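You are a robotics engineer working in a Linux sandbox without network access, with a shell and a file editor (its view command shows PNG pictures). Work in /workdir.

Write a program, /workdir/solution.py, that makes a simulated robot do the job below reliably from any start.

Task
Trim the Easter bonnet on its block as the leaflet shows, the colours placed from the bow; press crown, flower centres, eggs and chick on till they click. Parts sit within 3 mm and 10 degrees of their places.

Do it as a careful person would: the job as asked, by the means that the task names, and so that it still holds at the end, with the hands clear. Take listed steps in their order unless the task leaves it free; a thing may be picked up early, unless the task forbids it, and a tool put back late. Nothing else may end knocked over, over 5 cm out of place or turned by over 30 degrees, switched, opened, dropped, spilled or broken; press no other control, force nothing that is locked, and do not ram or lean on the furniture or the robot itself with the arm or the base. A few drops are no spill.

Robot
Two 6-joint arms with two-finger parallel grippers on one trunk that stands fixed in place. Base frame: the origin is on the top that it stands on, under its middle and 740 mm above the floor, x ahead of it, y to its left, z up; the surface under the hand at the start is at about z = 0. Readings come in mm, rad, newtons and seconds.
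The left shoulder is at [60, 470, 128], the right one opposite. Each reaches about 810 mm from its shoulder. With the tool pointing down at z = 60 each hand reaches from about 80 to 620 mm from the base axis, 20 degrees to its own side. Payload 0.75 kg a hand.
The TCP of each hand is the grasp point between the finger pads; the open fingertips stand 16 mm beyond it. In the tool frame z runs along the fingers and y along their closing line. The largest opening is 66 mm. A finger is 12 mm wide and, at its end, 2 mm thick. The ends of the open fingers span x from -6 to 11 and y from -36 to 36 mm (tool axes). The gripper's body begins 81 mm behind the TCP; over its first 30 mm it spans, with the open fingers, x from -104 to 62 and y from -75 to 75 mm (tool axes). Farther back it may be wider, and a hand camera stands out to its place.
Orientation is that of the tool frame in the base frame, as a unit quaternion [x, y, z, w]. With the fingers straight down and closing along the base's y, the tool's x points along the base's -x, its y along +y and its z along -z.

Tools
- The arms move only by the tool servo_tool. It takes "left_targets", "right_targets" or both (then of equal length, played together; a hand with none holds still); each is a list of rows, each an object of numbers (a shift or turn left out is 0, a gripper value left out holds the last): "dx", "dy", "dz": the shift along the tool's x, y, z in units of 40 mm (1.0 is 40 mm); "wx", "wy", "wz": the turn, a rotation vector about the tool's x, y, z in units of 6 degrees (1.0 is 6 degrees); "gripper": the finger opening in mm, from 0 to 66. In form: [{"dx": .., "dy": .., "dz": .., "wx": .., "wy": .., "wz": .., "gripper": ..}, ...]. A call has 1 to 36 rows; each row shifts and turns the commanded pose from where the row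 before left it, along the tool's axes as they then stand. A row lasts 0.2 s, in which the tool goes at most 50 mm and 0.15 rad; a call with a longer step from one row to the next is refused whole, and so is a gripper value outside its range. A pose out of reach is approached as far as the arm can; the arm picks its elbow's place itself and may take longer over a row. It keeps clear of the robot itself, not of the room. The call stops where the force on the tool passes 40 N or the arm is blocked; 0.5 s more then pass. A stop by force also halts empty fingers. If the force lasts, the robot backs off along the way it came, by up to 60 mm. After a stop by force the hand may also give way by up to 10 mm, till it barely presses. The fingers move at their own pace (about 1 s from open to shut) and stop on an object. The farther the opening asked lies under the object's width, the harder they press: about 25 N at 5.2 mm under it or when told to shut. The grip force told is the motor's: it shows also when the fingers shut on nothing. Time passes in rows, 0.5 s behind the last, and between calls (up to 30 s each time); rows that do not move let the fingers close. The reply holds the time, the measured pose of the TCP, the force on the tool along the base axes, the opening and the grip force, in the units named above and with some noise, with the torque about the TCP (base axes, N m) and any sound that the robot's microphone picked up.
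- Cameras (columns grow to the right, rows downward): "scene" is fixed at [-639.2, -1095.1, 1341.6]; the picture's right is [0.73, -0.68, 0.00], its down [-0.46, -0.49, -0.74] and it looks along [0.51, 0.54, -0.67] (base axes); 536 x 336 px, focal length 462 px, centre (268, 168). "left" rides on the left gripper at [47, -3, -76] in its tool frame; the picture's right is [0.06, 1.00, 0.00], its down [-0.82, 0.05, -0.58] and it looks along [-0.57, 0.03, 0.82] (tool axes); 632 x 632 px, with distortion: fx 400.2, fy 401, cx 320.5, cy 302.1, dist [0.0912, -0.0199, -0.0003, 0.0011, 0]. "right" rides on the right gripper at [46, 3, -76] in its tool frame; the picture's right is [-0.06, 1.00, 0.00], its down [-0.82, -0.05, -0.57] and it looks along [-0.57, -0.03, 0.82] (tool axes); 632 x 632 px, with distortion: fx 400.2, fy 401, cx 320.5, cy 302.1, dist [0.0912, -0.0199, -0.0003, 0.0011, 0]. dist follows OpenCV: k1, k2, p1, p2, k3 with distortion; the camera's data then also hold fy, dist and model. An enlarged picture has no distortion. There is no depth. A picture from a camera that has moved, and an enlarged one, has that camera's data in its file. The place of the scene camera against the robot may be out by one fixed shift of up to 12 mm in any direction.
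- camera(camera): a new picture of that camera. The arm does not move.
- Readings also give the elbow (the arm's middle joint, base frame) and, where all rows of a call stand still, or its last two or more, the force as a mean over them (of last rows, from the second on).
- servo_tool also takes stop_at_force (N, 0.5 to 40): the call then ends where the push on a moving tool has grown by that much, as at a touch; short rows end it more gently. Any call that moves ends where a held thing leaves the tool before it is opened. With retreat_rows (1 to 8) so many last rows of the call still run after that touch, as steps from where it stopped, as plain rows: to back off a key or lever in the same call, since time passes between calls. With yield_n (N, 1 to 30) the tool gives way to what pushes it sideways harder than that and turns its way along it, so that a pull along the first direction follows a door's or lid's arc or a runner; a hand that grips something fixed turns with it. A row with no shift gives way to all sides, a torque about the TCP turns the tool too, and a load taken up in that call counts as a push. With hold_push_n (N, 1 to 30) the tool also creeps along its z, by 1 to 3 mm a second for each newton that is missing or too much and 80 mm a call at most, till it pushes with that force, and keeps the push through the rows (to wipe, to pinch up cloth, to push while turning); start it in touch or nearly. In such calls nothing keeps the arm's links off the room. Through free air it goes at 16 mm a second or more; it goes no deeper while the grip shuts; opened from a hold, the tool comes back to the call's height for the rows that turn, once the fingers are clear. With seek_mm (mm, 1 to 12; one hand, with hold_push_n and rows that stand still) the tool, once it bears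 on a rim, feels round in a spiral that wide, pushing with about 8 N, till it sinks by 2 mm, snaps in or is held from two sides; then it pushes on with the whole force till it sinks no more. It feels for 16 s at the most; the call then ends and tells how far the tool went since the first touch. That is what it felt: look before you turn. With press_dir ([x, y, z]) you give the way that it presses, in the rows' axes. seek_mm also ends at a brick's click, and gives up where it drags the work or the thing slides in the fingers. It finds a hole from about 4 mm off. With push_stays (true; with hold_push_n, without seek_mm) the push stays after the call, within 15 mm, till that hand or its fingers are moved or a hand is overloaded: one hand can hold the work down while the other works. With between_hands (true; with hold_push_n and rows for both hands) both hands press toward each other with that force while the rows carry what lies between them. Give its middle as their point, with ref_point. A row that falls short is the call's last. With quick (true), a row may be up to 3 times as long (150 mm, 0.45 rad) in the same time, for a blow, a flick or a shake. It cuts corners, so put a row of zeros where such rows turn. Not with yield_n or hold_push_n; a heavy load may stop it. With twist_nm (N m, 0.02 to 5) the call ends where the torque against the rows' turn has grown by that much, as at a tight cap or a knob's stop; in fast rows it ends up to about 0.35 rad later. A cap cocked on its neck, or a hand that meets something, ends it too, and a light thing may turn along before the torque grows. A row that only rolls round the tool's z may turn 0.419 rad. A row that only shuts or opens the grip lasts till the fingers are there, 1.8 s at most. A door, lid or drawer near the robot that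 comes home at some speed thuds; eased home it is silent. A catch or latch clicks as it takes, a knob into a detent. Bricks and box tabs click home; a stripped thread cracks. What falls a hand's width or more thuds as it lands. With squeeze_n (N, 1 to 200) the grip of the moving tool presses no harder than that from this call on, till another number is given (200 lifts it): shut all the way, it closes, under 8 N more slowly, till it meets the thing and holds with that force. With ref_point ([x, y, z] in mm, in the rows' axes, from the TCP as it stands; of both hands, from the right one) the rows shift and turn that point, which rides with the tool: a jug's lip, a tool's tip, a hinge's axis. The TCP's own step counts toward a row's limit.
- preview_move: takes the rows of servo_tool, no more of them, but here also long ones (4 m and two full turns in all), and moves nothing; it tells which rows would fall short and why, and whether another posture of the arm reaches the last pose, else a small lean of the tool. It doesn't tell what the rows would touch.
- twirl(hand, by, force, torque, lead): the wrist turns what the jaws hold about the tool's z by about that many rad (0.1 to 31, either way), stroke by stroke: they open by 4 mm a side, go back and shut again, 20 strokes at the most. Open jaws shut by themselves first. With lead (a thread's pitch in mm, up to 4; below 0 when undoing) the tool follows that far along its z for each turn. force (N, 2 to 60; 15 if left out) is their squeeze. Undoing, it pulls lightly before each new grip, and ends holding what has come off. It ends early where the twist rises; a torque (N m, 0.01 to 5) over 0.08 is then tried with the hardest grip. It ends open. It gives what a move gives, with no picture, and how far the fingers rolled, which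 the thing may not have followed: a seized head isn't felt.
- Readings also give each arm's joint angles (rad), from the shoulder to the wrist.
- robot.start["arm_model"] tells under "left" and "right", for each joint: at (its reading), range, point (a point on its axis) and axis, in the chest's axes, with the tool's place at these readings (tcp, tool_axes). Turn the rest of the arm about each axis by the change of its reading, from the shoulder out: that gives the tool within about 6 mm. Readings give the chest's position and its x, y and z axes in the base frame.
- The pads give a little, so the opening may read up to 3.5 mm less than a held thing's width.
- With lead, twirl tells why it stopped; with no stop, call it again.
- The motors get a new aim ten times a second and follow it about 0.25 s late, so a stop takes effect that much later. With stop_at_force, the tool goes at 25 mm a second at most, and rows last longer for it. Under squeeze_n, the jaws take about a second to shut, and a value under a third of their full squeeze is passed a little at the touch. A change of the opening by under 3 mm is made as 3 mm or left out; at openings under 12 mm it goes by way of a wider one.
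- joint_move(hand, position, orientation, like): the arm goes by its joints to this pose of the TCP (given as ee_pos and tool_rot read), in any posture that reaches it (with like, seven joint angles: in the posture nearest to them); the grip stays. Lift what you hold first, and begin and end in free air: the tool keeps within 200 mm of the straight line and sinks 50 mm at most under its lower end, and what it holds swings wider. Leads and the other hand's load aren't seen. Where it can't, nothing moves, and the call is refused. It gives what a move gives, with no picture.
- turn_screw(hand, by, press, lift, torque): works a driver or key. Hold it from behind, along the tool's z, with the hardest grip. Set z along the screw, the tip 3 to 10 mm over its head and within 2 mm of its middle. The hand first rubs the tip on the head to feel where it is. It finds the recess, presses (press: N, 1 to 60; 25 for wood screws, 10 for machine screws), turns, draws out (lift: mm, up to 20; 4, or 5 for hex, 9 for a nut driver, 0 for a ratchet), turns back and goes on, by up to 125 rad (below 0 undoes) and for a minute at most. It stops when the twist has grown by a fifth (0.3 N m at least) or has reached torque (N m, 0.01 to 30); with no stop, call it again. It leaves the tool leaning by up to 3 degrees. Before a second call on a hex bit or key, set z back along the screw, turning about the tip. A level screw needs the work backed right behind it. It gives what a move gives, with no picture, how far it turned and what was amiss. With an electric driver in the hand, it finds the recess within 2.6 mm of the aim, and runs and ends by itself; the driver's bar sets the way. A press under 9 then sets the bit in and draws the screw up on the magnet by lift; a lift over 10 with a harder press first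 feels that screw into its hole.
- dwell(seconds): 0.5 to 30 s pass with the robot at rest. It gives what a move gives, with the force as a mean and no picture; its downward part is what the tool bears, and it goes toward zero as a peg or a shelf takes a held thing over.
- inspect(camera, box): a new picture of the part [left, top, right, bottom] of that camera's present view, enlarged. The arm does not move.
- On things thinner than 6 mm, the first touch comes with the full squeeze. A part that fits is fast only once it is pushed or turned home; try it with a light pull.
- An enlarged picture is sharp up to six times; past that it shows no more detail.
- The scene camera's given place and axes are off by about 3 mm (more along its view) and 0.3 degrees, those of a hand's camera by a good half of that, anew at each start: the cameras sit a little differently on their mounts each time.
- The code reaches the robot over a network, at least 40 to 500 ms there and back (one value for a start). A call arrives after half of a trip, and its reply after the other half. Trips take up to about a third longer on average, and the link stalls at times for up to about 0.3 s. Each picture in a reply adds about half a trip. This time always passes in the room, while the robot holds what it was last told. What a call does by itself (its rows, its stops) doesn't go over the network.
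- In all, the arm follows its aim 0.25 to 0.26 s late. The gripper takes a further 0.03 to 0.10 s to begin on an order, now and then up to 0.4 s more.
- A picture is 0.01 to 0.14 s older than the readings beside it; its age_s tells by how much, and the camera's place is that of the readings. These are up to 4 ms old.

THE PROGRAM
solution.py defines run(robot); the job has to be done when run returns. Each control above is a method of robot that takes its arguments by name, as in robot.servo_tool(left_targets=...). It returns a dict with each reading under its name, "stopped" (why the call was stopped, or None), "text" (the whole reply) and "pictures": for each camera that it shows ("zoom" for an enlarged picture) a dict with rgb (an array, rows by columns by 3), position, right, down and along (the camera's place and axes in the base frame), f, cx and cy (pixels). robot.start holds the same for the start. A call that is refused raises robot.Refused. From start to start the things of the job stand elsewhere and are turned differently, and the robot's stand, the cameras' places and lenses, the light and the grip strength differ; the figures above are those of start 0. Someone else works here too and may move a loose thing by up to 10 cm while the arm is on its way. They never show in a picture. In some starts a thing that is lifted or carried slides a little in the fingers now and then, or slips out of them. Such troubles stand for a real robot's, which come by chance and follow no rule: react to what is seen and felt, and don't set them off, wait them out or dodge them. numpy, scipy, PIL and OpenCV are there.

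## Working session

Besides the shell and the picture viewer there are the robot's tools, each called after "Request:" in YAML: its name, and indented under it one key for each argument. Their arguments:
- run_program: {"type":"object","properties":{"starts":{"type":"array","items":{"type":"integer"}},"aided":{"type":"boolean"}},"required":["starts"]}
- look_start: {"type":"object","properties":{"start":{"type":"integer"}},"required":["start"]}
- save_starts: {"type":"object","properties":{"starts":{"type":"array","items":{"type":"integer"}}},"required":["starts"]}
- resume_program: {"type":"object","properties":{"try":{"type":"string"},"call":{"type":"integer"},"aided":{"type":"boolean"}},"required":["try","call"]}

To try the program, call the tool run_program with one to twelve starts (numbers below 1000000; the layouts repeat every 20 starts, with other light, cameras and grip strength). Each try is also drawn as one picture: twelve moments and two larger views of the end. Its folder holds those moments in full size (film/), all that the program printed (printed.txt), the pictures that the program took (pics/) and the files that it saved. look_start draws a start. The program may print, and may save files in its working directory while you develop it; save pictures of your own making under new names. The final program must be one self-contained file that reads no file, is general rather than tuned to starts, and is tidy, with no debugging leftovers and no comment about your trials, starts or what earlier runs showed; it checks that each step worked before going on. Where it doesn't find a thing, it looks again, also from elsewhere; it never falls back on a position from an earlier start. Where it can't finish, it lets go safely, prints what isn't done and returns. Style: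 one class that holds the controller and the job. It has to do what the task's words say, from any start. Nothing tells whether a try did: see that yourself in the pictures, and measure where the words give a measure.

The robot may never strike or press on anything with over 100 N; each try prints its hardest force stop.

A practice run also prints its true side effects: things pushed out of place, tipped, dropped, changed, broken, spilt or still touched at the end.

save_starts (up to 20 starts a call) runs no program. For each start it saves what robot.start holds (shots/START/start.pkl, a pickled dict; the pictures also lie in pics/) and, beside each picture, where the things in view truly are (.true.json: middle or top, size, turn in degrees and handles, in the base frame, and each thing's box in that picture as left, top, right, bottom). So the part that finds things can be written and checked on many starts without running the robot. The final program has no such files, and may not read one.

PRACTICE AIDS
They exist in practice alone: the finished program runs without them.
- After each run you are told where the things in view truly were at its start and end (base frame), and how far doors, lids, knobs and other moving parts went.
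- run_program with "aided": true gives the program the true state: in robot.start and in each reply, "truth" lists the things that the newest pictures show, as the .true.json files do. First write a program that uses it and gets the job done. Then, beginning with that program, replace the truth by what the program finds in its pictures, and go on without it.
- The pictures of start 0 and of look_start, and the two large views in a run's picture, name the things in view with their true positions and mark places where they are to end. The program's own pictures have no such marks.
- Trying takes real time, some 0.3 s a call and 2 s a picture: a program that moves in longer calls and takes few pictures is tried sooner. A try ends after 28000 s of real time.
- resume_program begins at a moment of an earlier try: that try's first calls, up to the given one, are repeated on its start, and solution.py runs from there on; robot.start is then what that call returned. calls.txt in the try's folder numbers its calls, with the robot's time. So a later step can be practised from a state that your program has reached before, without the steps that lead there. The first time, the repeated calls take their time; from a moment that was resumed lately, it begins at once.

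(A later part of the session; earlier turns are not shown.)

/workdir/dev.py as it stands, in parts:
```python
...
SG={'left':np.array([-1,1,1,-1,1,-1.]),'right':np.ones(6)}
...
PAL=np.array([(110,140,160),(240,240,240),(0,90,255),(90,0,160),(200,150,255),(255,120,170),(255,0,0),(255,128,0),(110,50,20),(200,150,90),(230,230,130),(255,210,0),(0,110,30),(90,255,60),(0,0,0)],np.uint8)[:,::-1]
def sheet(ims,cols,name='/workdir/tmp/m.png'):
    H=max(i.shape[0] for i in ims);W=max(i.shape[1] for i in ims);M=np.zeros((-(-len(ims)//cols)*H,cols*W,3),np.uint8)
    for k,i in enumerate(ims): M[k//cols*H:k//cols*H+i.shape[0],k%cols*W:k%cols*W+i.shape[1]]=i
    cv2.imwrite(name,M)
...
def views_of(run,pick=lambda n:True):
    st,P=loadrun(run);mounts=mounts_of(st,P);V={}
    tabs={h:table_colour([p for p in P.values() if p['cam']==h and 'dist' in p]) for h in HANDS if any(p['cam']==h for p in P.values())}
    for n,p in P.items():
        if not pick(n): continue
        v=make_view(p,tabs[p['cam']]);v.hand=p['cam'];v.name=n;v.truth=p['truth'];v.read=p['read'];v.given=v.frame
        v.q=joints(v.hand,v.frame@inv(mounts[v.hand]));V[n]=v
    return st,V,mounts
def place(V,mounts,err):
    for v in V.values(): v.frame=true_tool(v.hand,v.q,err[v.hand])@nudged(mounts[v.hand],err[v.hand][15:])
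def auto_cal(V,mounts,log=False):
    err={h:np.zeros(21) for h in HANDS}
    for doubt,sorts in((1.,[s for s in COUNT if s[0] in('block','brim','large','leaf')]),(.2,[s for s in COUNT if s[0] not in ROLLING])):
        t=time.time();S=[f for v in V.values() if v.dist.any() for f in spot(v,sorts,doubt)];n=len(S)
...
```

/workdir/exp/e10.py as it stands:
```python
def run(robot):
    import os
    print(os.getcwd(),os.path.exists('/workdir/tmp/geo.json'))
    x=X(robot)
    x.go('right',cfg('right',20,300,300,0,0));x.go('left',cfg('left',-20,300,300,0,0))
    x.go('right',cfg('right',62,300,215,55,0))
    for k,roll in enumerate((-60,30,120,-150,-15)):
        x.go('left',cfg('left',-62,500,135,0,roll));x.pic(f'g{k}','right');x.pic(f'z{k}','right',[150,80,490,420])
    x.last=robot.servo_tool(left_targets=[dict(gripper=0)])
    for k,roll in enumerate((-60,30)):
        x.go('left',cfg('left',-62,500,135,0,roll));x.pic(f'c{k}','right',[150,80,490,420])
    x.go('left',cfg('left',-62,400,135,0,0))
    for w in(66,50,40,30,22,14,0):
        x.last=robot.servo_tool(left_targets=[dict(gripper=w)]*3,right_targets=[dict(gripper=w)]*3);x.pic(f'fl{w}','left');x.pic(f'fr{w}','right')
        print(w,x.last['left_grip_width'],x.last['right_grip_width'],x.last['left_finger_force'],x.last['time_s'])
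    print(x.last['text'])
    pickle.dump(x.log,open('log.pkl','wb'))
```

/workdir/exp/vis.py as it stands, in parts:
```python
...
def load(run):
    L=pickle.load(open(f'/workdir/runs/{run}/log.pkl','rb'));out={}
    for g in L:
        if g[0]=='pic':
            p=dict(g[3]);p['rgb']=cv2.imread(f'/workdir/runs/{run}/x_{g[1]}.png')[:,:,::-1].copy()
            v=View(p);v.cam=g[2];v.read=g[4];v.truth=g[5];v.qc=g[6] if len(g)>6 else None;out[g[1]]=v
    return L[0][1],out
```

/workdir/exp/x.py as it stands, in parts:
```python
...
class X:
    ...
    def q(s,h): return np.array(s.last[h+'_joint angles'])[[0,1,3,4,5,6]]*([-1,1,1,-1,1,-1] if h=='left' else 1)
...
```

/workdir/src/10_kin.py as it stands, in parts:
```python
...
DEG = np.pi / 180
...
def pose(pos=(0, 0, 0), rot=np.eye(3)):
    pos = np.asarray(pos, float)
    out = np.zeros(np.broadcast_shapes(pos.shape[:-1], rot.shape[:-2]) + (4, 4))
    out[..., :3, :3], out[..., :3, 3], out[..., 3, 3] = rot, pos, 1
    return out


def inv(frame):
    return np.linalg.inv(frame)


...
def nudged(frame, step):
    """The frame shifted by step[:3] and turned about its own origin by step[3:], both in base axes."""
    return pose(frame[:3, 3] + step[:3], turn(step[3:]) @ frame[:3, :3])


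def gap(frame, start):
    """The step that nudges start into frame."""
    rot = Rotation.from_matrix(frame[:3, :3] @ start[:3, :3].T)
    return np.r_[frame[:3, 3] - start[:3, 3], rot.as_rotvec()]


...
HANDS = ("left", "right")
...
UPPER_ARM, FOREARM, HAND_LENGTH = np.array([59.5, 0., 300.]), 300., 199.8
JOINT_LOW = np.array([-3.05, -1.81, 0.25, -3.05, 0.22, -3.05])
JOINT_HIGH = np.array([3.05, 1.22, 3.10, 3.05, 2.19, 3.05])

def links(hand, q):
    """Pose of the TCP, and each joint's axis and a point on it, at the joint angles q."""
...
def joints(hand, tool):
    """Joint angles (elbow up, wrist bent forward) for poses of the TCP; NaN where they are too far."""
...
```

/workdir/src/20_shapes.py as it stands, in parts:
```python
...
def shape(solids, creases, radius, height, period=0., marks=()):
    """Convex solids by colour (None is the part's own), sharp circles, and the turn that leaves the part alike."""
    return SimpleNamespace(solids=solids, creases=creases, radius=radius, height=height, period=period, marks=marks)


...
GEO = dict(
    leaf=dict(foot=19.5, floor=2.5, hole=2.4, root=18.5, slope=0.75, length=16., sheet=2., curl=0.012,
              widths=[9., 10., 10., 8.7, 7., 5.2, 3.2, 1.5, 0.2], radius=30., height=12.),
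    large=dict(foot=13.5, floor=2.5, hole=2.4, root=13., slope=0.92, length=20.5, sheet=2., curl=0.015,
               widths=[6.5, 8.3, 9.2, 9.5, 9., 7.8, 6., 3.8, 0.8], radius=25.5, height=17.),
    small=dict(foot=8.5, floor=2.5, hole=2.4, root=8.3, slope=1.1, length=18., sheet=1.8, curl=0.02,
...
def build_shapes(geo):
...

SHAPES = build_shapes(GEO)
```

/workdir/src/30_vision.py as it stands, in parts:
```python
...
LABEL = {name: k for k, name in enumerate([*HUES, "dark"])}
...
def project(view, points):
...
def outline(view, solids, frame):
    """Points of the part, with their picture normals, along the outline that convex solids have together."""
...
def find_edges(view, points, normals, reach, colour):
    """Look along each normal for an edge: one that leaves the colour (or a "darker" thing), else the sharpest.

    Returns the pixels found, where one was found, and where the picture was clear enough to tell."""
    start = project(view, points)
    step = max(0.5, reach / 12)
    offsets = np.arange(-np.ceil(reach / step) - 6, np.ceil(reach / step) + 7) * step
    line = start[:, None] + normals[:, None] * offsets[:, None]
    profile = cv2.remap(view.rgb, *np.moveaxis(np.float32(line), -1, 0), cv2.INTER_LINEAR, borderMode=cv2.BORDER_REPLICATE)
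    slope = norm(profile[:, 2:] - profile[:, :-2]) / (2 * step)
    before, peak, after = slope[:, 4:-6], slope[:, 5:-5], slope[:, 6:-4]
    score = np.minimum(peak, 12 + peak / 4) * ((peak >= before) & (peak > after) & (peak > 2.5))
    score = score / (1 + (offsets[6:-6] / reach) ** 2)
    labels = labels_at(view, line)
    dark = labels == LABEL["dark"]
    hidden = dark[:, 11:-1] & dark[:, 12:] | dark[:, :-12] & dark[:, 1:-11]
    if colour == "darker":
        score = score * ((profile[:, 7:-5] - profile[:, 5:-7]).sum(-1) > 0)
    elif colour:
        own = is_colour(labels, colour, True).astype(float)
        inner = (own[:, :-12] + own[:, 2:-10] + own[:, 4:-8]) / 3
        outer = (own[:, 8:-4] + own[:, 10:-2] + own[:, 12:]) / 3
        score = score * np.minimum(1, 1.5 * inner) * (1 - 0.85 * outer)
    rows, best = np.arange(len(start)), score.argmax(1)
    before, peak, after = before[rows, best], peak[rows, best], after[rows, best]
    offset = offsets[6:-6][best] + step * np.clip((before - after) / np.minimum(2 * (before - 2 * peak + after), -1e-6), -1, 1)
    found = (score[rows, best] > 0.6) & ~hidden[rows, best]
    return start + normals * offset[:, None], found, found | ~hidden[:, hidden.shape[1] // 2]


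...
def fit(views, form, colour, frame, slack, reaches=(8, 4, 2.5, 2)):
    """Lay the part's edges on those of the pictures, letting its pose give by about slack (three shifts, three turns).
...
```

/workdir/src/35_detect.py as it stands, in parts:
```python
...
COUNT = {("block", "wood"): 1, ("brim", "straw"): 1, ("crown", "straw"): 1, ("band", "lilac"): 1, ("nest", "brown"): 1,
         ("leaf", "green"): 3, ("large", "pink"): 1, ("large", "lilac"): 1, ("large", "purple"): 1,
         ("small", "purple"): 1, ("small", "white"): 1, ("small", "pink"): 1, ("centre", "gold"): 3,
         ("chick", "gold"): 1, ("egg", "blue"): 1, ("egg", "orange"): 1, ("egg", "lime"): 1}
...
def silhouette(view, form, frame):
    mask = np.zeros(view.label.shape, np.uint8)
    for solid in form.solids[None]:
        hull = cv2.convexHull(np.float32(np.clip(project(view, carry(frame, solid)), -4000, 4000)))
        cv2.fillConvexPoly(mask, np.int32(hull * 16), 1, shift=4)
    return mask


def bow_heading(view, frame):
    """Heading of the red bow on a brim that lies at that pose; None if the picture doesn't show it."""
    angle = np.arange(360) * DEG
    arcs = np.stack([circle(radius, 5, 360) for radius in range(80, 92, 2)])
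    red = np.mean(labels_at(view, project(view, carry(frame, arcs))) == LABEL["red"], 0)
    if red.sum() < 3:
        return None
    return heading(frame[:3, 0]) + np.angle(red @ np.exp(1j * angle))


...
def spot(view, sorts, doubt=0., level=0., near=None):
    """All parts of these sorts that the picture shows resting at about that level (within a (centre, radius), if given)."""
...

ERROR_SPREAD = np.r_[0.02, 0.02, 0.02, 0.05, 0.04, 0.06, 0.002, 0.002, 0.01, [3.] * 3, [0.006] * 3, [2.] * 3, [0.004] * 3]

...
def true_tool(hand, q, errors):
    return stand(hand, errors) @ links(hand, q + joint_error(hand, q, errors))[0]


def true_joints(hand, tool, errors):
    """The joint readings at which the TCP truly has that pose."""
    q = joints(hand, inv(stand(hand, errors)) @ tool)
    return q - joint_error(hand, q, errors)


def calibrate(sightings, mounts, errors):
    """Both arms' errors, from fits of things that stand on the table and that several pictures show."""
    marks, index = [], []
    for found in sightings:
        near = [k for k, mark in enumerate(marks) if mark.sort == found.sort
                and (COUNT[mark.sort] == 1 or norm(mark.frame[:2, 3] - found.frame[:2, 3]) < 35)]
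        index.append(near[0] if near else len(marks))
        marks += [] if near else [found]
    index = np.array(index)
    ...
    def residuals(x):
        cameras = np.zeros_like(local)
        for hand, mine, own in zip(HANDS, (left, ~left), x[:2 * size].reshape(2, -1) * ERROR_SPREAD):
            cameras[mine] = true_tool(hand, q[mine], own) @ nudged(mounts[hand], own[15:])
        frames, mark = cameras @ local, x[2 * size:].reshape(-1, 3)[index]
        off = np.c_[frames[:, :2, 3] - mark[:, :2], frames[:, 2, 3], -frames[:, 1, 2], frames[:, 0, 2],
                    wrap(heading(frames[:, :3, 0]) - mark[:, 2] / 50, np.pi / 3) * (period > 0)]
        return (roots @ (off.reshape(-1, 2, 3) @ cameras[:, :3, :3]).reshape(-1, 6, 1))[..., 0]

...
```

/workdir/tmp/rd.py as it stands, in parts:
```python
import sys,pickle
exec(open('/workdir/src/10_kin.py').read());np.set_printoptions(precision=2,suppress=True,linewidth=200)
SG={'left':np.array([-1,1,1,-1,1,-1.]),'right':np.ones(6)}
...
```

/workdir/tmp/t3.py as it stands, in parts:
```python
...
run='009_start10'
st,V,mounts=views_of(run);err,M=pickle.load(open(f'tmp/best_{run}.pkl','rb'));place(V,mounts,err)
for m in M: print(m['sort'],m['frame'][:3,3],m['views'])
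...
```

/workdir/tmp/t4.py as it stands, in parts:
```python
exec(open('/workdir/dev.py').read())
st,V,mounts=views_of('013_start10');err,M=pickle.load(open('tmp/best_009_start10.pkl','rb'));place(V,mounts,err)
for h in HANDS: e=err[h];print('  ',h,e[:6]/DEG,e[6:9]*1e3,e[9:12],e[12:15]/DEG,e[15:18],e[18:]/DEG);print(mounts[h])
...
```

View /workdir/tmp/m.png

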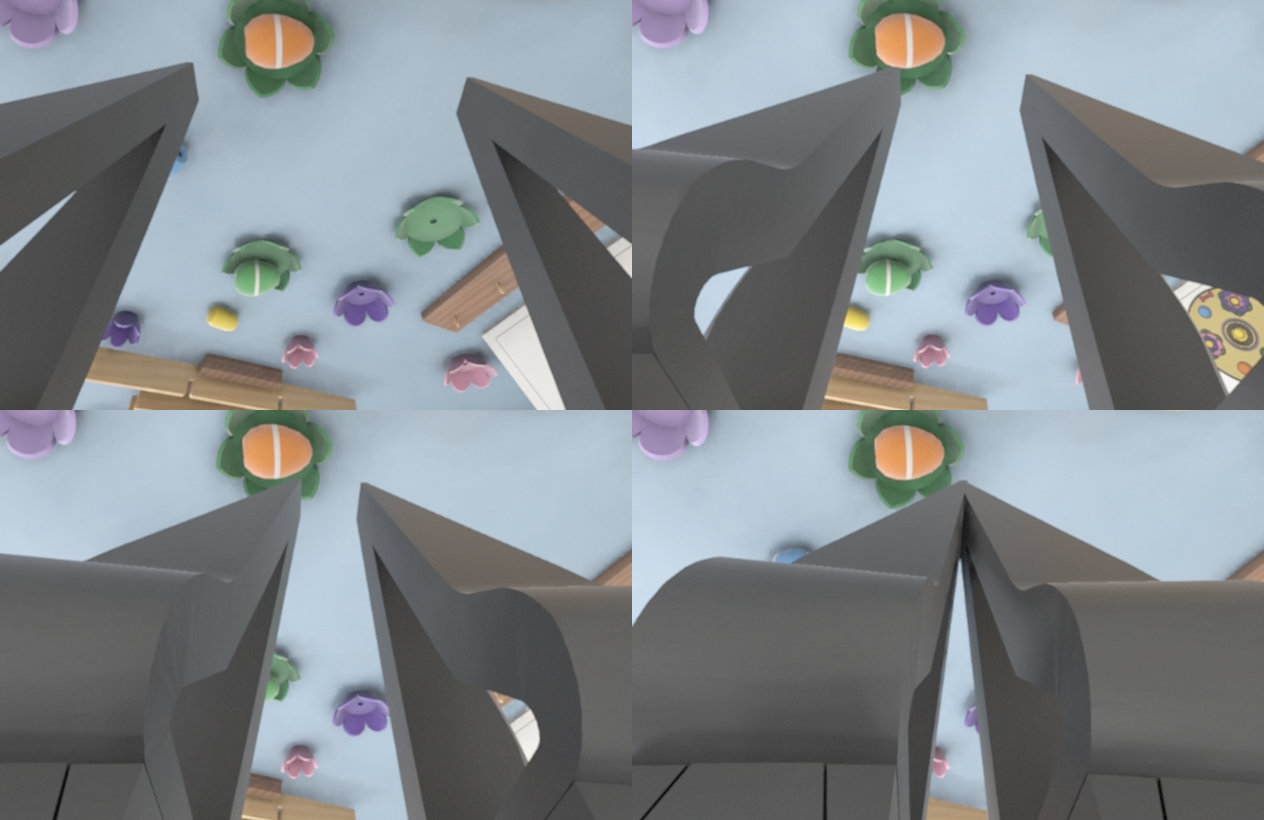

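```bash
cd /workdir && cat > tmp/t5.py <<'E'
exec(open('/workdir/dev.py').read())
from scipy.optimize import least_squares
def finger(p,w,s):
    x0,x1,t,a0,a1,b,g=p
    P=np.array([[x0,0,16],[x1,0,16],[x0,t,16],[x1,t,16],[x0-a0*60,g*60,-44],[x1+a1*60,g*60,-44],[x0-a0*60,t+b*60,-44],[x1+a1*60,t+b*60,-44]])
    return (P+[0,w/2,0])*[1,s,1]
_c=carry
def carry(f,P): return _c(f,P[...,:3])
def get(v,p,reach,w):
    g=cv2.GaussianBlur(v.rgb.mean(2).astype(np.float32),(0,0),.5);out=[]
    for s in(-1,1):
        P,N=outline(v,[np.c_[finger(p,w,s),np.eye(8)]],pose())
        k=P[:,2]>-22;P,N=P[k],N[k];u=project(v,P[:,:3]);o=np.arange(-reach,reach+.1,.25)
        line=np.float32(u[:,None]+N[:,None]*o[:,None]);pr=cv2.remap(g,line[...,0],line[...,1],1,borderMode=1);dd=(pr[:,4:]-pr[:,:-4])*(pr[:,:-4]<85)
        b=dd.argmax(1);ok=(dd.max(1)>8)&(u>5).all(1)&(u<626).all(1)
        out.append((v,v.hand,w,s,P[ok,3:],N[ok],(u+N*o[2:-2][b][:,None])[ok]))
    return out
st,V,mounts=views_of('013_start10',lambda n:n[0]=='f')
p=np.array([-2.5,7.5,1.5,.32,.32,.43,.05])
def res(x,data):
    out=[]
    for v,h,w,s,Wt,N,U in data:
        v.frame=nudged(mounts[h],x[7+6*HANDS.index(h):][:6]);out.append(np.sum((project(v,Wt@finger(x[:7],w,s))-U)*N,1))
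    return np.r_[np.concatenate(out),x[7:]/np.tile([2,2,2,.004,.004,.004],2)*2,(x[:7]-p)*[.5,.5,.5,1,1,300,1],(x[0]+x[1]-5)*20]
x=np.r_[p,np.zeros(12)]
for reach in(20,12,8,4,3):
    data=[]
    for n,v in V.items():
        w=float(n[2:])
        if w<10: continue
        v.frame=nudged(mounts[v.hand],x[7+6*HANDS.index(v.hand):][:6]);data+=get(v,x[:7],reach,w)
    r=least_squares(res,x,args=(data,),loss='soft_l1',f_scale=reach/5);x=r.x;print(x[:7].round(3).tolist(),x[7:10],x[10:13]/DEG,x[13:16],x[16:]/DEG,np.median(abs(r.fun)))
P=x[:7]
for k in range(10):
    run=f'010_start{k}';st,V,mounts=views_of(run,lambda n:n[1:] in('00','01','02','03','04','05'));err,M=pickle.load(open(f'tmp/best_{run}.pkl','rb'))
    for h in HANDS:
        v=V[h[0]+'00'];v.rgb=np.median([u.rgb for u in V.values() if u.hand==h],0).astype(np.float32);d=np.zeros(6)
        def r2(d,data):
            v.frame=nudged(mounts[h],d)
            return np.r_[np.concatenate([np.sum((project(v,Wt@finger(P,w,s))-U)*N,1) for _,_,w,s,Wt,N,U in data]),d/[2,2,2,.004,.004,.004]*.5]
        for reach in(20,10,5,3):
            v.frame=nudged(mounts[h],d);r=least_squares(r2,d,args=(get(v,P,reach,66),),loss='soft_l1',f_scale=reach/5);d=r.x
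        tip=np.array([[2.5,0,16.]]);a=carry(inv(nudged(mounts[h],d)),tip);B=nudged(mounts[h],err[h][15:])
        print(k,h[0],'tip by given',carry(mounts[h],a)[0]-tip[0],'by bundle',carry(B,a)[0]-tip[0],'rot',gap(nudged(mounts[h],d),B)[3:]/DEG,'res %.2f'%np.median(abs(r.fun)),'mount',nudged(mounts[h],d)[:3,3],round(v.read[h+'_grip_width'],1))
E
python tmp/t5.py
```

```text
[-1.823, 6.82, 8.192, 0.382, 0.211, 0.448, 0.108] [ 2.51 -0.64  0.26] [ 0.45 -0.59  0.77] [ 0.66 -0.13 -5.08] [-0.16  0.66  1.  ] 0.7936179525338976
[-2.147, 7.145, 2.856, 0.393, 0.212, 0.424, 0.115] [ 1.55 -1.81  0.49] [ 0.06 -0.13  0.18] [ 0.97 -1.35 -3.73] [-0.35  0.14  0.25] 0.54413307211638
[-2.311, 7.309, 2.117, 0.39, 0.205, 0.432, 0.112] [ 1.02 -1.78  0.15] [0.09 0.09 0.16] [ 0.9  -1.02 -3.41] [-0.03 -0.04  0.15] 0.34737597206507015
[-2.329, 7.328, 1.867, 0.384, 0.204, 0.434, 0.109] [ 0.73 -1.85  0.28] [0.05 0.2  0.13] [ 0.85 -0.97 -3.25] [ 0.03 -0.07  0.12] 0.2755934290882674
[-2.331, 7.33, 1.833, 0.384, 0.203, 0.435, 0.109] [ 0.59 -1.87  0.33] [0.04 0.26 0.12] [ 0.8  -0.95 -3.21] [ 0.05 -0.05  0.12] 0.24425315029234712
0 l tip by given [0.19 0.07 4.26] by bundle [1.17 0.64 2.01] rot [-0.32  0.06 -0.23] res 0.24 mount [ 46.19  -3.2  -79.5 ] 66.0
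0 r tip by given [ 2.08  1.93 -2.83] by bundle [0.98 0.59 1.57] rot [ 0.19  0.31 -0.  ] res 0.20 mount [ 43.77   1.75 -73.53] 66.0
1 l tip by given [-2.58 -0.16  4.52] by bundle [1.11 0.11 3.39] rot [-0.23  0.12 -0.19] res 0.25 mount [ 48.76  -3.34 -79.47] 66.1
1 r tip by given [-0.45  0.38  1.36] by bundle [ 1.56  0.61 -0.05] rot [0.19 0.13 0.22] res 0.20 mount [ 47.04   3.17 -77.48] 66.1
2 l tip by given [ 1.49 -0.35  0.95] by bundle [0.85 0.13 0.11] rot [-0.2   0.06 -0.12] res 0.24 mount [ 44.82  -2.83 -75.49] 65.9
2 r tip by given [ 1.65 -0.44 -1.76] by bundle [ 0.42  0.19 -1.01] rot [0.1  0.09 0.13] res 0.22 mount [ 44.15   3.61 -74.41] 65.9
3 l tip by given [ 2.18 -1.52  3.22] by bundle [ 1.59 -0.31  1.33] rot [-0.11  0.2  -0.1 ] res 0.24 mount [ 44.26  -1.76 -78.27] 66.0
3 r tip by given [-0.58 -0.95  1.98] by bundle [ 1.03  0.11 -1.01] rot [0.22 0.14 0.1 ] res 0.22 mount [ 46.97   4.36 -78.07] 66.0
4 l tip by given [ 0.6  -2.17  1.4 ] by bundle [ 0.7   0.3  -0.28] rot [-0.18  0.02 -0.34] res 0.23 mount [ 45.55  -1.19 -76.64] 66.1
4 r tip by given [ 0.76 -1.56 -0.49] by bundle [ 1.23 -0.13  1.46] rot [0.29 0.11 0.09] res 0.24 mount [ 45.57   4.79 -75.69] 66.1
5 l tip by given [2.75 2.8  1.47] by bundle [1.89 0.11 0.66] rot [-0.37  0.18 -0.31] res 0.24 mount [ 43.6   -6.53 -76.91] 66.0
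5 r tip by given [-1.67  1.57  3.83] by bundle [1.25 0.22 2.82] rot [0.19 0.18 0.05] res 0.24 mount [ 47.89   1.77 -80.  ] 66.0
6 l tip by given [ 2.42 -0.13  2.08] by bundle [1.89 0.29 0.84] rot [-0.12  0.35 -0.05] res 0.21 mount [ 44.01  -2.86 -77.08] 66.1
6 r tip by given [ 1.38  0.62 -0.24] by bundle [1.86 1.03 2.14] rot [0.03 0.29 0.13] res 0.23 mount [ 45.34   3.12 -75.94] 66.1
7 l tip by given [1.03 0.16 1.59] by bundle [ 1.01 -0.13  4.07] rot [-0.18  0.   -0.11] res 0.24 mount [ 45.63  -3.63 -76.33] 65.9
7 r tip by given [ 1.06  1.93 -1.02] by bundle [ 1.51  0.85 -0.05] rot [0.03 0.28 0.05] res 0.22 mount [ 45.4    1.24 -75.38] 65.9
8 l tip by given [ 2.75 -1.07 -1.47] by bundle [ 1.12 -0.02  0.65] rot [-0.2   0.07 -0.15] res 0.24 mount [ 43.64  -1.79 -73.83] 66.0
8 r tip by given [-1.06  0.66  1.07] by bundle [1.21 0.4  1.45] rot [0.2  0.06 0.12] res 0.21 mount [ 47.35   2.62 -77.32] 66.0
9 l tip by given [0.71 0.41 1.45] by bundle [1.08 0.2  0.39] rot [-0.23  0.09 -0.02] res 0.23 mount [ 45.37  -3.53 -76.64] 65.9
9 r tip by given [ 0.82  0.66 -0.63] by bundle [ 0.92 -0.11  2.72] rot [0.31 0.09 0.36] res 0.23 mount [ 45.47   3.23 -75.37] 65.9
```

```bash
cd /workdir && grep -v "left\|right" tmp/a.txt tmp/b.txt; python - <<'E'
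import json,glob
for k in range(20):
    T={}
    for f in glob.glob(f'/workdir/shots/{k}/pics/*.true.json'):
        j=json.load(open(f))
        for t in (j if isinstance(j,list) else j.get('things',j)):
            T[(t['name'],tuple(t.get('centre',t.get('middle'))))]=t
    print(k,' '.join(f"{n.replace('felt ','').replace(' flower','').replace('bonnet ','').replace('wooden hat ','').replace('flower ','').replace('large ','L').replace('small ','s')[:7]}({c[0]:.0f},{c[1]:.0f}{',%.0f'%c[2] if any(w in n for w in('egg','centre','chick')) else ''})" for n,c in sorted(T)))
E
```

```text
tmp/a.txt:86 49 [48, 1] res [ 5.38  7.99 10.89 83.  ] 10.2s 0.6s
tmp/a.txt:166 82 [81, 1] res [ 2.66  5.87  9.18 11.76] 18.7s 1.1s
tmp/a.txt:76 54 [16, 38] res [ 4.76  8.17  9.35 15.55] 7.8s 0.9s
tmp/a.txt:153 78 [30, 48] res [   3.43    5.69   12.05 1083.99] 15.8s 1.1s
tmp/a.txt:68 48 [19, 29] res [ 3.5   6.37 11.43 19.29] 7.4s 0.7s
tmp/a.txt:173 81 [31, 50] res [ 3.12  5.31  8.07 14.68] 15.7s 0.8s
tmp/a.txt:89 65 [27, 38] res [ 3.65  5.48 13.97 28.7 ] 7.8s 0.8s
tmp/a.txt:157 84 [37, 47] res [ 3.08  4.31  6.81 19.43] 15.7s 1.0s
tmp/a.txt:83 66 [33, 33] res [ 5.24  9.91 13.16 19.68] 7.3s 0.9s
tmp/a.txt:189 93 [47, 46] res [ 3.03  4.55  5.97 15.12] 16.4s 1.4s
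tmp/a.txt:74 53 [24, 29] res [ 5.32  7.55 11.29 20.49] 7.2s 0.6s
tmp/a.txt:182 78 [36, 42] res [  3.23   5.36   8.83 628.65] 14.5s 1.0s
tmp/b.txt:80 57 [28, 29] res [  4.88   7.86  12.9  813.36] 7.3s 0.8s
tmp/b.txt:179 85 [42, 43] res [ 2.99  4.77  7.57 18.16] 16.4s 1.0s
tmp/b.txt:85 55 [30, 25] res [ 5.07 11.22 14.03 19.87] 7.8s 0.6s
tmp/b.txt:177 75 [38, 37] res [ 3.    5.69  8.45 15.74] 15.5s 1.1s
tmp/b.txt:83 48 [33, 15] res [ 5.7   7.91  9.41 17.83] 8.8s 0.7s
tmp/b.txt:161 70 [46, 24] res [3.7  5.41 6.7  8.39] 18.9s 1.2s
tmp/b.txt:80 45 [26, 19] res [ 4.3   6.92  9.93 15.58] 8.2s 0.7s
tmp/b.txt:172 74 [46, 28] res [   3.85    5.56 1227.21 1640.26] 17.3s 1.2s
tmp/b.txt:96 87 [41, 46] res [ 5.34  8.71 13.14 16.5 ] 8.5s 1.3s
tmp/b.txt:199 101 [38, 63] res [ 3.31  5.14  8.57 14.57] 16.7s 1.3s
0 blue eg(219,-118,12) brim(215,233) crown(428,85) chick(378,415,12) leaf ri(204,-331) leaf ri(224,-180) leaf ri(225,-437) Llilac(290,-322) Lpink(371,-324) Lpurple(373,-243) lilac h(407,190) spink(1,-298) spurple(451,-403) swhite(-4,-188) block(253,-26) yarn ne(429,322)
1 brim(273,273) crown(480,63) chick(480,393,12) leaf ri(141,-223) leaf ri(215,-341) leaf ri(232,-133) centre(419,244,8) Llilac(292,-342) Lpink(404,-320) Lpurple(307,-158) lilac h(484,201) spink(283,-244) spurple(444,-392) swhite(154,-62) block(333,22) yarn ne(496,314)
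2 brim(220,348) crown(492,399) chick(431,306,12) leaf ri(101,-153) leaf ri(194,-85) leaf ri(248,-300) centre(296,-178,8) Llilac(335,-261) Lpink(424,-306) Lpurple(173,29) lilac h(449,230) spink(346,-130) spurple(193,-156) swhite(155,-344) block(339,68) yarn ne(391,452)
3 brim(302,361) crown(462,188) chick(421,554,12) leaf ri(105,16) leaf ri(244,-231) leaf ri(251,-21) centre(487,349,8) Llilac(352,-190) Lpink(377,-107) Lpurple(335,-27) lilac h(476,275) spink(155,-67) spurple(88,-86) swhite(417,-10) block(326,140) yarn ne(483,442)
4 blue eg(296,-345,12) brim(200,257) crown(469,93) chick(375,176,12) leaf ri(124,-332) leaf ri(212,-219) leaf ri(331,-113) Llilac(190,-38) Lpink(63,-131) Lpurple(354,-215) lilac h(484,205) spink(410,-137) spurple(285,-260) swhite(398,-329) block(332,36) yarn ne(377,357)
5 brim(318,331) crown(474,211) chick(339,482,12) leaf ri(115,-38) leaf ri(247,-21) leaf ri(253,-178) centre(419,-187,8) Llilac(111,87) Lpink(190,-278) Lpurple(356,3) lilac h(499,308) spink(357,-65) spurple(327,-263) swhite(340,-163) block(326,137) yarn ne(477,383)
6 brim(287,353) crown(487,210) chick(358,551,12) leaf ri(107,-204) leaf ri(184,-49) leaf ri(214,72) centre(482,-3,18) Llilac(197,-145) Lpink(275,-89) Lpurple(340,-8) lilac h(465,303) spink(423,-81) spurple(352,-124) swhite(425,17) block(349,139) yarn ne(463,429)
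7 brim(323,438) crown(473,292) chick(245,610,12) leaf ri(114,221) leaf ri(169,-37) leaf ri(391,-82) centre(481,394,11) Llilac(260,-109) Lpink(264,3) Lpurple(341,54) lilac h(470,384) spink(137,62) spurple(483,-136) swhite(173,325) block(314,230) yarn ne(480,549)
8 brim(330,454) crown(486,554) chick(501,630,12) leaf ri(109,-83) leaf ri(242,95) leaf ri(250,-21) centre(522,154,8) Llilac(304,-163) Lpink(378,-7) Lpurple(329,109) lilac h(491,397) spink(576,-123) spurple(397,-88) swhite(119,51) block(312,245) yarn ne(250,622)
9 brim(151,236) crown(487,83) chick(376,470,12) leaf ri(102,-30) leaf ri(144,66) leaf ri(234,-361) centre(499,292,8) Llilac(390,-233) Lpink(44,-112) Lpurple(358,-125) lilac h(321,207) spink(336,-362) spurple(206,-276) swhite(278,-256) block(319,23) yarn ne(426,386)
10 blue eg(221,-14,12) brim(242,445) crown(488,287) leaf ri(251,82) leaf ri(319,-79) leaf ri(412,16) centre(499,198,23) Llilac(142,51) Lpink(568,-129) Lpurple(412,-81) lilac h(439,558) spink(400,-168) spurple(249,-193) swhite(425,193) block(302,232) yarn ne(347,622)
11 brim(278,387) crown(471,208) chick(474,499,12) leaf ri(123,-227) leaf ri(251,-5) leaf ri(256,-106) centre(491,137,8) Llilac(460,-253) Lpink(325,-214) Lpurple(340,-20) lilac h(468,339) spink(95,103) spurple(543,-270) swhite(169,143) block(326,161) yarn ne(454,430)
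12 brim(257,284) crown(263,449) chick(362,463,12) leaf ri(135,-44) leaf ri(203,-138) leaf ri(215,-276) centre(487,54,8) Llilac(40,-263) Lpink(272,-43) Lpurple(151,95) lilac h(434,192) spink(435,-245) spurple(418,-343) swhite(-16,-102) block(294,90) yarn ne(420,369)
13 brim(241,282) crown(430,111) chick(447,389,12) leaf ri(141,-304) leaf ri(245,-209) leaf ri(343,-140) centre(504,52,8) Llilac(349,-281) Lpink(118,-146) Lpurple(132,42) lilac h(488,205) spink(423,-179) spurple(424,-250) swhite(130,-44) block(301,47) yarn ne(419,309)
14 brim(247,333) crown(482,170) chick(435,369,12) leaf ri(59,-112) leaf ri(167,90) leaf ri(191,-74) centre(389,-67,8) Llilac(408,-135) Lpink(326,-135) Lpurple(279,-2) lilac h(434,305) spink(171,-171) spurple(407,-205) swhite(81,68) block(345,129) yarn ne(425,471)
15 brim(233,258) crown(491,93) chick(391,297,12) leaf ri(92,-198) leaf ri(194,-32) leaf ri(245,-201) centre(416,-119,8) Llilac(374,-350) Lpink(343,-235) Lpurple(422,-193) lilac h(486,251) spink(466,-374) spurple(353,-80) swhite(121,-29) block(354,43) yarn ne(357,412)
16 brim(281,443) crown(470,294) chick(303,603,12) leaf ri(77,162) leaf ri(131,-18) leaf ri(165,-130) centre(509,509,8) Llilac(340,-67) Lpink(316,10) Lpurple(295,102) lilac h(466,391) spink(192,119) spurple(410,-34) swhite(379,113) block(329,236) yarn ne(434,547)
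17 blue eg(167,14,15) brim(323,538) crown(479,409) chick(482,677,12) leaf ri(155,247) leaf ri(166,15) leaf ri(225,155) centre(538,-28,8) Llilac(384,-20) Lpurple(332,168) lilac h(484,558) spink(308,48) spurple(463,-53) swhite(423,184) block(321,341) yarn ne(385,753)
18 brim(307,466) crown(466,285) chick(391,680,12) leaf ri(160,-78) leaf ri(239,-189) leaf ri(245,77) centre(484,398,8) Llilac(382,-141) Lpink(365,-64) Lpurple(345,98) lilac h(484,522) spink(363,23) spurple(173,-7) swhite(114,133) block(314,238) yarn ne(439,609)
19 brim(218,228) crown(399,135) chick(417,209,12) leaf ri(181,-333) leaf ri(182,-58) leaf ri(254,-227) centre(322,-223,8) Llilac(322,-382) Lpink(109,-155) Lpurple(475,-427) lilac h(483,159) spink(479,-351) spurple(399,-254) swhite(340,-168) block(333,-16) yarn ne(394,301)
```

```bash
cd /workdir && cat > tmp/t6.py <<'E'
exec(open('/workdir/dev.py').read())
Q=2*np.pi/4096
for run in('010_start3','013_start10'):
    st,V,mounts=views_of(run)
    for h in HANDS:
        W=[v for v in V.values() if v.hand==h and v.dist.any()]
        a=np.array([v.q for v in W]);b=np.array([np.array(v.read[h+'_joint angles'])[[0,1,3,4,5,6]]*SG[h] for v in W])
        print(run,h,'grid coherence pic',abs(np.exp(2j*np.pi*a/Q).mean(0)),'phase',np.angle(np.exp(2j*np.pi*a/Q).mean(0))/2/np.pi,'| read',abs(np.exp(2j*np.pi*b/Q).mean(0)),np.angle(np.exp(2j*np.pi*b/Q).mean(0))/2/np.pi,'diff',(a-b).std(0)*1e3)
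        print('   ee',np.std([links(h,q)[0][:3,3]-v.read[h+'_ee_pos'] for q,v in zip(b,W)],0),np.std([links(h,q)[0][:3,3]-v.read[h+'_ee_pos'] for q,v in zip(a,W)],0),np.mean([links(h,q)[0][:3,3]-v.read[h+'_ee_pos'] for q,v in zip(a,W)],0))
E
python tmp/t6.py; cat exp/e9.py; python - <<'E'
import pickle
L=pickle.load(open('/workdir/runs/013_start10/log.pkl','rb'))
print([ (k,v) for k,v in L[-1][3].items()])
E
tail -5 runs/013_start10/calls.txt; ls runs/013_start10/pics | head
```

```text
010_start3 left grid coherence pic [0.33 0.19 0.25 0.21 0.1  0.14] phase [ 0.49 -0.23 -0.48 -0.22 -0.21  0.13] | read [0.47 0.37 0.31 0.2  0.16 0.42] [ 0.24  0.15  0.45 -0.2   0.12  0.16] diff [0.76 1.36 2.12 0.5  1.12 0.95]
   ee [0.21 0.22 0.24] [0.26 0.22 0.11] [-0.38 -0.14 -0.11]
010_start3 right grid coherence pic [0.17 0.31 0.35 0.38 0.31 0.16] phase [ 0.13  0.41  0.18  0.16  0.13 -0.28] | read [0.31 0.07 0.14 0.25 0.08 0.22] [-0.02  0.25 -0.48 -0.14  0.06  0.45] diff [1.06 1.4  1.84 0.92 0.76 1.75]
   ee [0.23 0.24 0.24] [0.26 0.23 0.14] [-0.61  0.12  0.02]
013_start10 left grid coherence pic [0.59 0.79 0.3  0.4  0.46 0.72] phase [-0.46 -0.06  0.01  0.07 -0.06 -0.11] | read [1.   0.59 1.   0.36 0.68 1.  ] [-0.4  -0.41  0.28  0.43 -0.45 -0.04] diff [0.24 0.9  0.32 0.65 0.45 0.2 ]
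   ee [0.18 0.16 0.39] [0.16 0.12 0.14] [-0.14  0.04  0.11]
013_start10 right grid coherence pic [0.56 0.27 0.32 0.46 0.31 0.21] phase [ 0.41 -0.07 -0.03 -0.41 -0.34  0.45] | read [0.59 0.71 0.59 0.29 0.34 0.41] [-0.15  0.15  0.28  0.21 -0.39  0.3 ] diff [0.99 0.86 0.74 1.47 0.38 1.41]
   ee [0.17 0.16 0.42] [0.11 0.1  0.14] [-0.07  0.07 -0.05]
def run(robot):
    x=X(robot);rng=np.random.default_rng(0);x.bias*=0;x.band*=0
    x.go('left',cfg('left',-10,300,300,0,0));h='right'
    def jm(q):
        T=links(h,q)[0];q0=x.q(h);x.last=robot.joint_move(hand=h,position=list(T[:3,3]),orientation=list(Rotation.from_matrix(T[:3,:3]).as_quat()),like=list(np.insert(q,2,0)));x.aim[h]=q
    q=cfg(h,55,400,140,0,20);jm(cfg(h,55,400,200,0,20));x.go(h,q);T=links(h,q)[0]
    for a in(.002,.05,.3):
        for k in range(16): x.play(h,[joints(h,shifted(T,[0,0,a*(k%2)]))],tag=f'tiny{a}')
    for k in range(12): x.play(h,[joints(h,shifted(T,[0,0,.3*(i%2)])) for i in range(10)],tag='dither')
    for k in range(12): x.play(h,[joints(h,shifted(T,[0,0,z])) for z in(10,20,20,15,10,5,2,1,.3,.1,0)],tag='ease')
    for k in range(12): x.play(h,[joints(h,shifted(T,[0,0,z])) for z in(10,20,20,10,0)],tag='hard')
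    for k in range(12): x.play(h,[joints(h,shifted(T,[0,0,z])) for z in(10,20,20,10,0)],tag='force',stop_at_force=30)
    for k in range(12):
        x.play(h,[joints(h,shifted(T,[0,0,z])) for z in(10,20)],tag='up');q0=x.q(h);jm(q);x.log.append(('go',h,'jm',np.array([q]),q0,x.q(h),x.last['time_s'],None,None,q))
    pickle.dump(x.log,open('log.pkl','wb'))
[('position', array([ 154. , -286. ,  221.1])), ('right', array([-0.8684,  0.494 ,  0.0437])), ('down', array([ 0.0303, -0.0352,  0.999 ])), ('along', array([0.4949, 0.8688, 0.0156])), ('f', 400.2), ('cx', 320.5), ('cy', 302.1), ('fy', 401.0), ('dist', array([ 0.0912, -0.0199, -0.0003,  0.0011,  0.    ])), ('model', 'radial'), ('age_s', 0.04)]
42 63.6 s camera
43 63.9 s camera
44 65.5 s servo_tool
45 65.7 s camera
46 66.0 s camera
000_left.json
000_left.png
000_right.json
000_right.png
000_scene.json
000_scene.png
007_right.json
007_right.png
008_zoom.json
008_zoom.png
```

```bash
cd /workdir && python - <<'E'
import re
p='src/10_kin.py';s=open(p).read()
s=s.replace("JOINT_LOW = np.array([-3.05, -1.81, 0.25, -3.05, 0.22, -3.05])\nJOINT_HIGH = np.array([3.05, 1.22, 3.10, 3.05, 2.19, 3.05])","JOINT_LOW = np.array([-2.9, -1.7, 0.42, -2.9, 0.3, -2.88])\nJOINT_HIGH = np.array([2.9, 1.17, 3.0, 2.9, 2.1, 2.88])")
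open(p,'w').write(s)
p='src/20_shapes.py';s=open(p).read()
s=s.replace('''SHAPES = build_shapes(GEO)
''','''SHAPES = build_shapes(GEO)
FINGERTIP = np.array([3.7, 0., 17.])    # between the very ends of the fingers, in the tool frame


def finger_section(back):
    """Corners of a finger's cross-section that far back from its end, with y counted from the end's inner face."""
    return np.array([[x, y, FINGERTIP[2] - back] for x in (-1.1 - 0.384 * back, 8.5 + 0.203 * back)
                     for y in (0.109 * back, 1.8 + 0.435 * back)])


def fingers(opening, backs=(0, 20, 40, 60)):
    finger = np.vstack([finger_section(back) for back in backs]) + [0, opening / 2, 0]
    return shape({None: [finger, finger * [1, -1, 1]]}, [], 0, 0)
''')
open(p,'w').write(s)
p='src/30_vision.py';s=open(p).read()
s=s.replace('''    if colour == "darker":
        score = score * ((profile[:, 7:-5] - profile[:, 5:-7]).sum(-1) > 0)
''','''    hidden &= colour != "dark"
    if colour in ("dark", "darker"):
        score = score * ((profile[:, 7:-5] - profile[:, 5:-7]).sum(-1) > 0)
''')
open(p,'w').write(s)
p='src/35_detect.py';s=open(p).read()
s=s.replace('''def bow_heading(''','''def hide(view, form, frame, margin=2):
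    """Mark what this shape covers in the picture as not to be seen."""
    view.label[cv2.dilate(silhouette(view, form, frame), np.ones((2 * margin + 1,) * 2)) > 0] = LABEL["dark"]


def bow_heading(''')
s=s.replace("[3.] * 3, [0.006] * 3, [2.] * 3, [0.004] * 3]","[6.] * 3, [0.008] * 3, 0.3, 0.3, 0.5, [0.004] * 3]")
s=s.replace('''def true_joints(''','''def true_camera(hand, q, mount, errors):
    return true_tool(hand, q, errors) @ nudged(pose(FINGERTIP), errors[15:]) @ pose(-FINGERTIP) @ mount


def true_joints(''')
s=s.replace("cameras[mine] = true_tool(hand, q[mine], own) @ nudged(mounts[hand], own[15:])","cameras[mine] = true_camera(hand, q[mine], mounts[hand], own)")
s=s.replace('''def calibrate(''','''def mount_by_fingers(views, mount, opening):
    """The camera's pose on the tool, put right by where the fingers are in all of these pictures."""
    view = SimpleNamespace(**{**vars(views[0]), "frame": mount, "rgb": np.median([view.rgb for view in views], 0)})
    return inv(fit([view], fingers(opening), "dark", pose(), [3, 3, 3, 0.004, 0.004, 0.004], (24, 12, 6, 3, 2)).frame) @ mount


def calibrate(''')
open(p,'w').write(s)
p='dev.py';s=open(p).read()
s=s.replace('''        v.q=joints(v.hand,v.frame@inv(mounts[v.hand]));V[n]=v
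''','''        v.q=joints(v.hand,v.frame@inv(mounts[v.hand]));V[n]=v
    for h in HANDS:
        W=[v for v in V.values() if v.hand==h and v.dist.any() and v.read[h+'_grip_width']>65][:12]
        if len(W)>2: mounts[h]=mount_by_fingers(W,mounts[h],66)
    for v in V.values():
        T=links(v.hand,v.q)[0];v.frame=T@mounts[v.hand];hide(v,fingers(v.read[v.hand+'_grip_width'],(0,20,40,60,85)),T)
''')
s=s.replace("v.frame=true_tool(v.hand,v.q,err[v.hand])@nudged(mounts[v.hand],err[v.hand][15:])","v.frame=true_camera(v.hand,v.q,mounts[v.hand],err[v.hand])")
open(p,'w').write(s)
E
cat > tmp/t7.py <<'E'
exec(open('/workdir/dev.py').read())
for run in sys.argv[1:]:
    st,V,mounts=views_of(run);err,S=auto_cal(V,mounts,True)
    for h in HANDS: e=err[h];print('  ',h,mounts[h][:3,3],e[:6]/DEG,e[6:9]*1e3,e[9:12],e[12:15]/DEG,e[15:18],e[18:]/DEG)
    t=time.time();F=[f for v in V.values() if v.dist.any() for f in spot(v,list(COUNT),0.)];print('spot',time.time()-t)
    for f in F: f.view=f.view.name
    pickle.dump((err,F),open(f'tmp/c2_{run}.pkl','wb'))
sheet([cv2.resize(PAL[v.label],None,fx=.33,fy=.33) for v in V.values()],6)
E
(OMP_NUM_THREADS=1 python tmp/t7.py 010_start{0,1,2,3,4} > tmp/a.txt &  OMP_NUM_THREADS=1 python tmp/t7.py 010_start{5,6,7,8,9} > tmp/b.txt; wait); cat tmp/a.txt; grep -v "left\|right" tmp/b.txt
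```

```text
67 51 [16, 35] res [ 4.11  7.9   9.5  15.96] 10.9s 1.3s
152 72 [30, 42] res [ 2.35  4.42  8.31 15.05] 17.5s 0.9s
   left [ 47.32  -3.05 -78.48] [-0.6  -0.11 -0.74  2.47 -2.76  2.45] [ 0.01  0.49 -0.55] [-2.67 -1.68 -1.66] [ 0.25  0.04 -0.1 ] [-0.22  0.12 -0.11] [ 0.17 -0.05  0.01]
   right [ 44.98   1.58 -72.6 ] [-1.   -0.6   0.45  3.48 -2.16 -3.5 ] [ 0.24 -0.2   1.4 ] [ 2.68  1.68 -6.81] [ 0.14 -0.21 -0.16] [0.07 0.26 0.18] [-0.09 -0.55 -0.03]
spot 33.53594636917114
69 48 [19, 29] res [   3.64    7.     10.59 1040.38] 10.4s 0.7s
166 83 [32, 51] res [ 3.    4.4   6.24 15.95] 20.4s 1.0s
   left [ 49.91  -3.26 -78.56] [ 0.09  0.38 -0.45  0.29  0.85 -2.66] [ 0.06  2.21 -6.15] [ 2.   -2.38  1.01] [ 0.17 -0.48  0.01] [-0.15 -0.12 -0.03] [ 0.12 -0.08 -0.01]
   right [ 48.22   3.   -76.45] [ 1.1  -1.19  0.52 -3.12 -1.39 -3.07] [ 1.77 -0.84  2.17] [-2.    2.39 -9.19] [ 0.21 -0.19  0.18] [-0.25  0.49 -0.12] [-0.17 -0.25 -0.03]
spot 32.18303084373474
83 59 [28, 31] res [ 4.62  6.38 10.8  34.19] 9.3s 1.0s
156 87 [38, 49] res [ 2.79  4.11  7.09 16.41] 18.6s 1.8s
   left [ 45.88  -2.71 -74.6 ] [-0.6   0.6  -0.27  2.73  1.01  1.36] [-0.01  1.23 -4.25] [-2.76 -1.04 -0.1 ] [ 0.01 -0.51 -0.1 ] [-0.48 -0.11  0.16] [ 0.11 -0.17  0.01]
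   right [ 45.55   3.15 -73.76] [-1.05 -0.77  1.3   4.34  1.3  -2.09] [ 1.45 -1.39 -2.23] [ 2.76  1.04 -6.06] [ 0.93 -0.03 -0.17] [-0.07  0.23  0.08] [ 0.26 -0.43 -0.02]
spot 30.623455286026
81 62 [31, 31] res [ 4.78  9.82 13.36 21.96] 9.7s 0.8s
189 89 [44, 45] res [ 3.05  4.41  5.74 15.18] 18.6s 1.1s
   left [ 45.41  -1.56 -77.3 ] [-0.81 -0.02 -0.74  2.29 -1.93  0.74] [0.22 1.51 0.29] [-3.   -1.59 -0.76] [ 0.18  0.01 -0.13] [-0.09  0.1  -0.15] [ 0.13 -0.19 -0.  ]
   right [ 48.17   4.28 -77.12] [-0.98 -0.45  0.53  2.72  0.24 -1.46] [ 1.47 -0.84  0.44] [ 3.    1.59 -6.52] [ 0.99  0.03 -0.16] [-0.09  0.34 -0.1 ] [-0.12 -0.37 -0.02]
spot 33.88262152671814
64 50 [27, 23] res [ 5.64  8.24 12.87 44.9 ] 8.1s 0.7s
165 78 [36, 42] res [  2.89   4.87   8.46 630.42] 16.7s 1.0s
   left [ 46.7   -1.08 -75.54] [-0.86 -0.64  0.11  3.19 -0.42 -2.01] [ 0.54  0.16 -1.06] [-0.52 -3.75 -1.38] [ 0.08  0.15 -0.14] [-0.2   0.04 -0.06] [ 0.1  -0.08 -0.01]
   right [ 46.82   4.63 -74.61] [ 0.55 -0.6   0.77 -2.01 -0.64 -2.6 ] [ 0.28 -1.58  3.98] [ 0.52  3.75 -7.7 ] [-0.14 -0.26  0.09] [-0.14  0.19  0.02] [-0.13 -0.28 -0.02]
spot 30.4994854927063
80 56 [27, 29] res [  4.14   8.83  13.94 967.82] 11.3s 0.7s
157 85 [41, 44] res [ 2.82  4.46  5.96 15.15] 19.1s 0.9s
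spot 32.4227819442749
72 56 [31, 25] res [ 6.17 10.95 14.26 19.49] 9.3s 0.8s
167 76 [42, 34] res [ 3.14  5.62  8.88 16.46] 21.0s 0.9s
spot 40.40822243690491
81 48 [27, 21] res [ 5.54  8.21 10.39 11.62] 10.0s 0.8s
136 70 [47, 23] res [ 3.04  4.81  6.86 17.53] 19.3s 1.1s
spot 35.51048803329468
70 44 [26, 18] res [ 4.2   6.1   8.98 18.51] 9.3s 0.7s
163 74 [46, 28] res [3.45 4.69 5.51 9.84] 18.6s 0.9s
spot 36.81527853012085
96 88 [42, 46] res [   5.6     9.55   15.32 1598.29] 9.2s 0.8s
179 104 [41, 63] res [ 3.04  4.25  7.44 15.5 ] 17.0s 1.1s
spot 30.838139057159424
```

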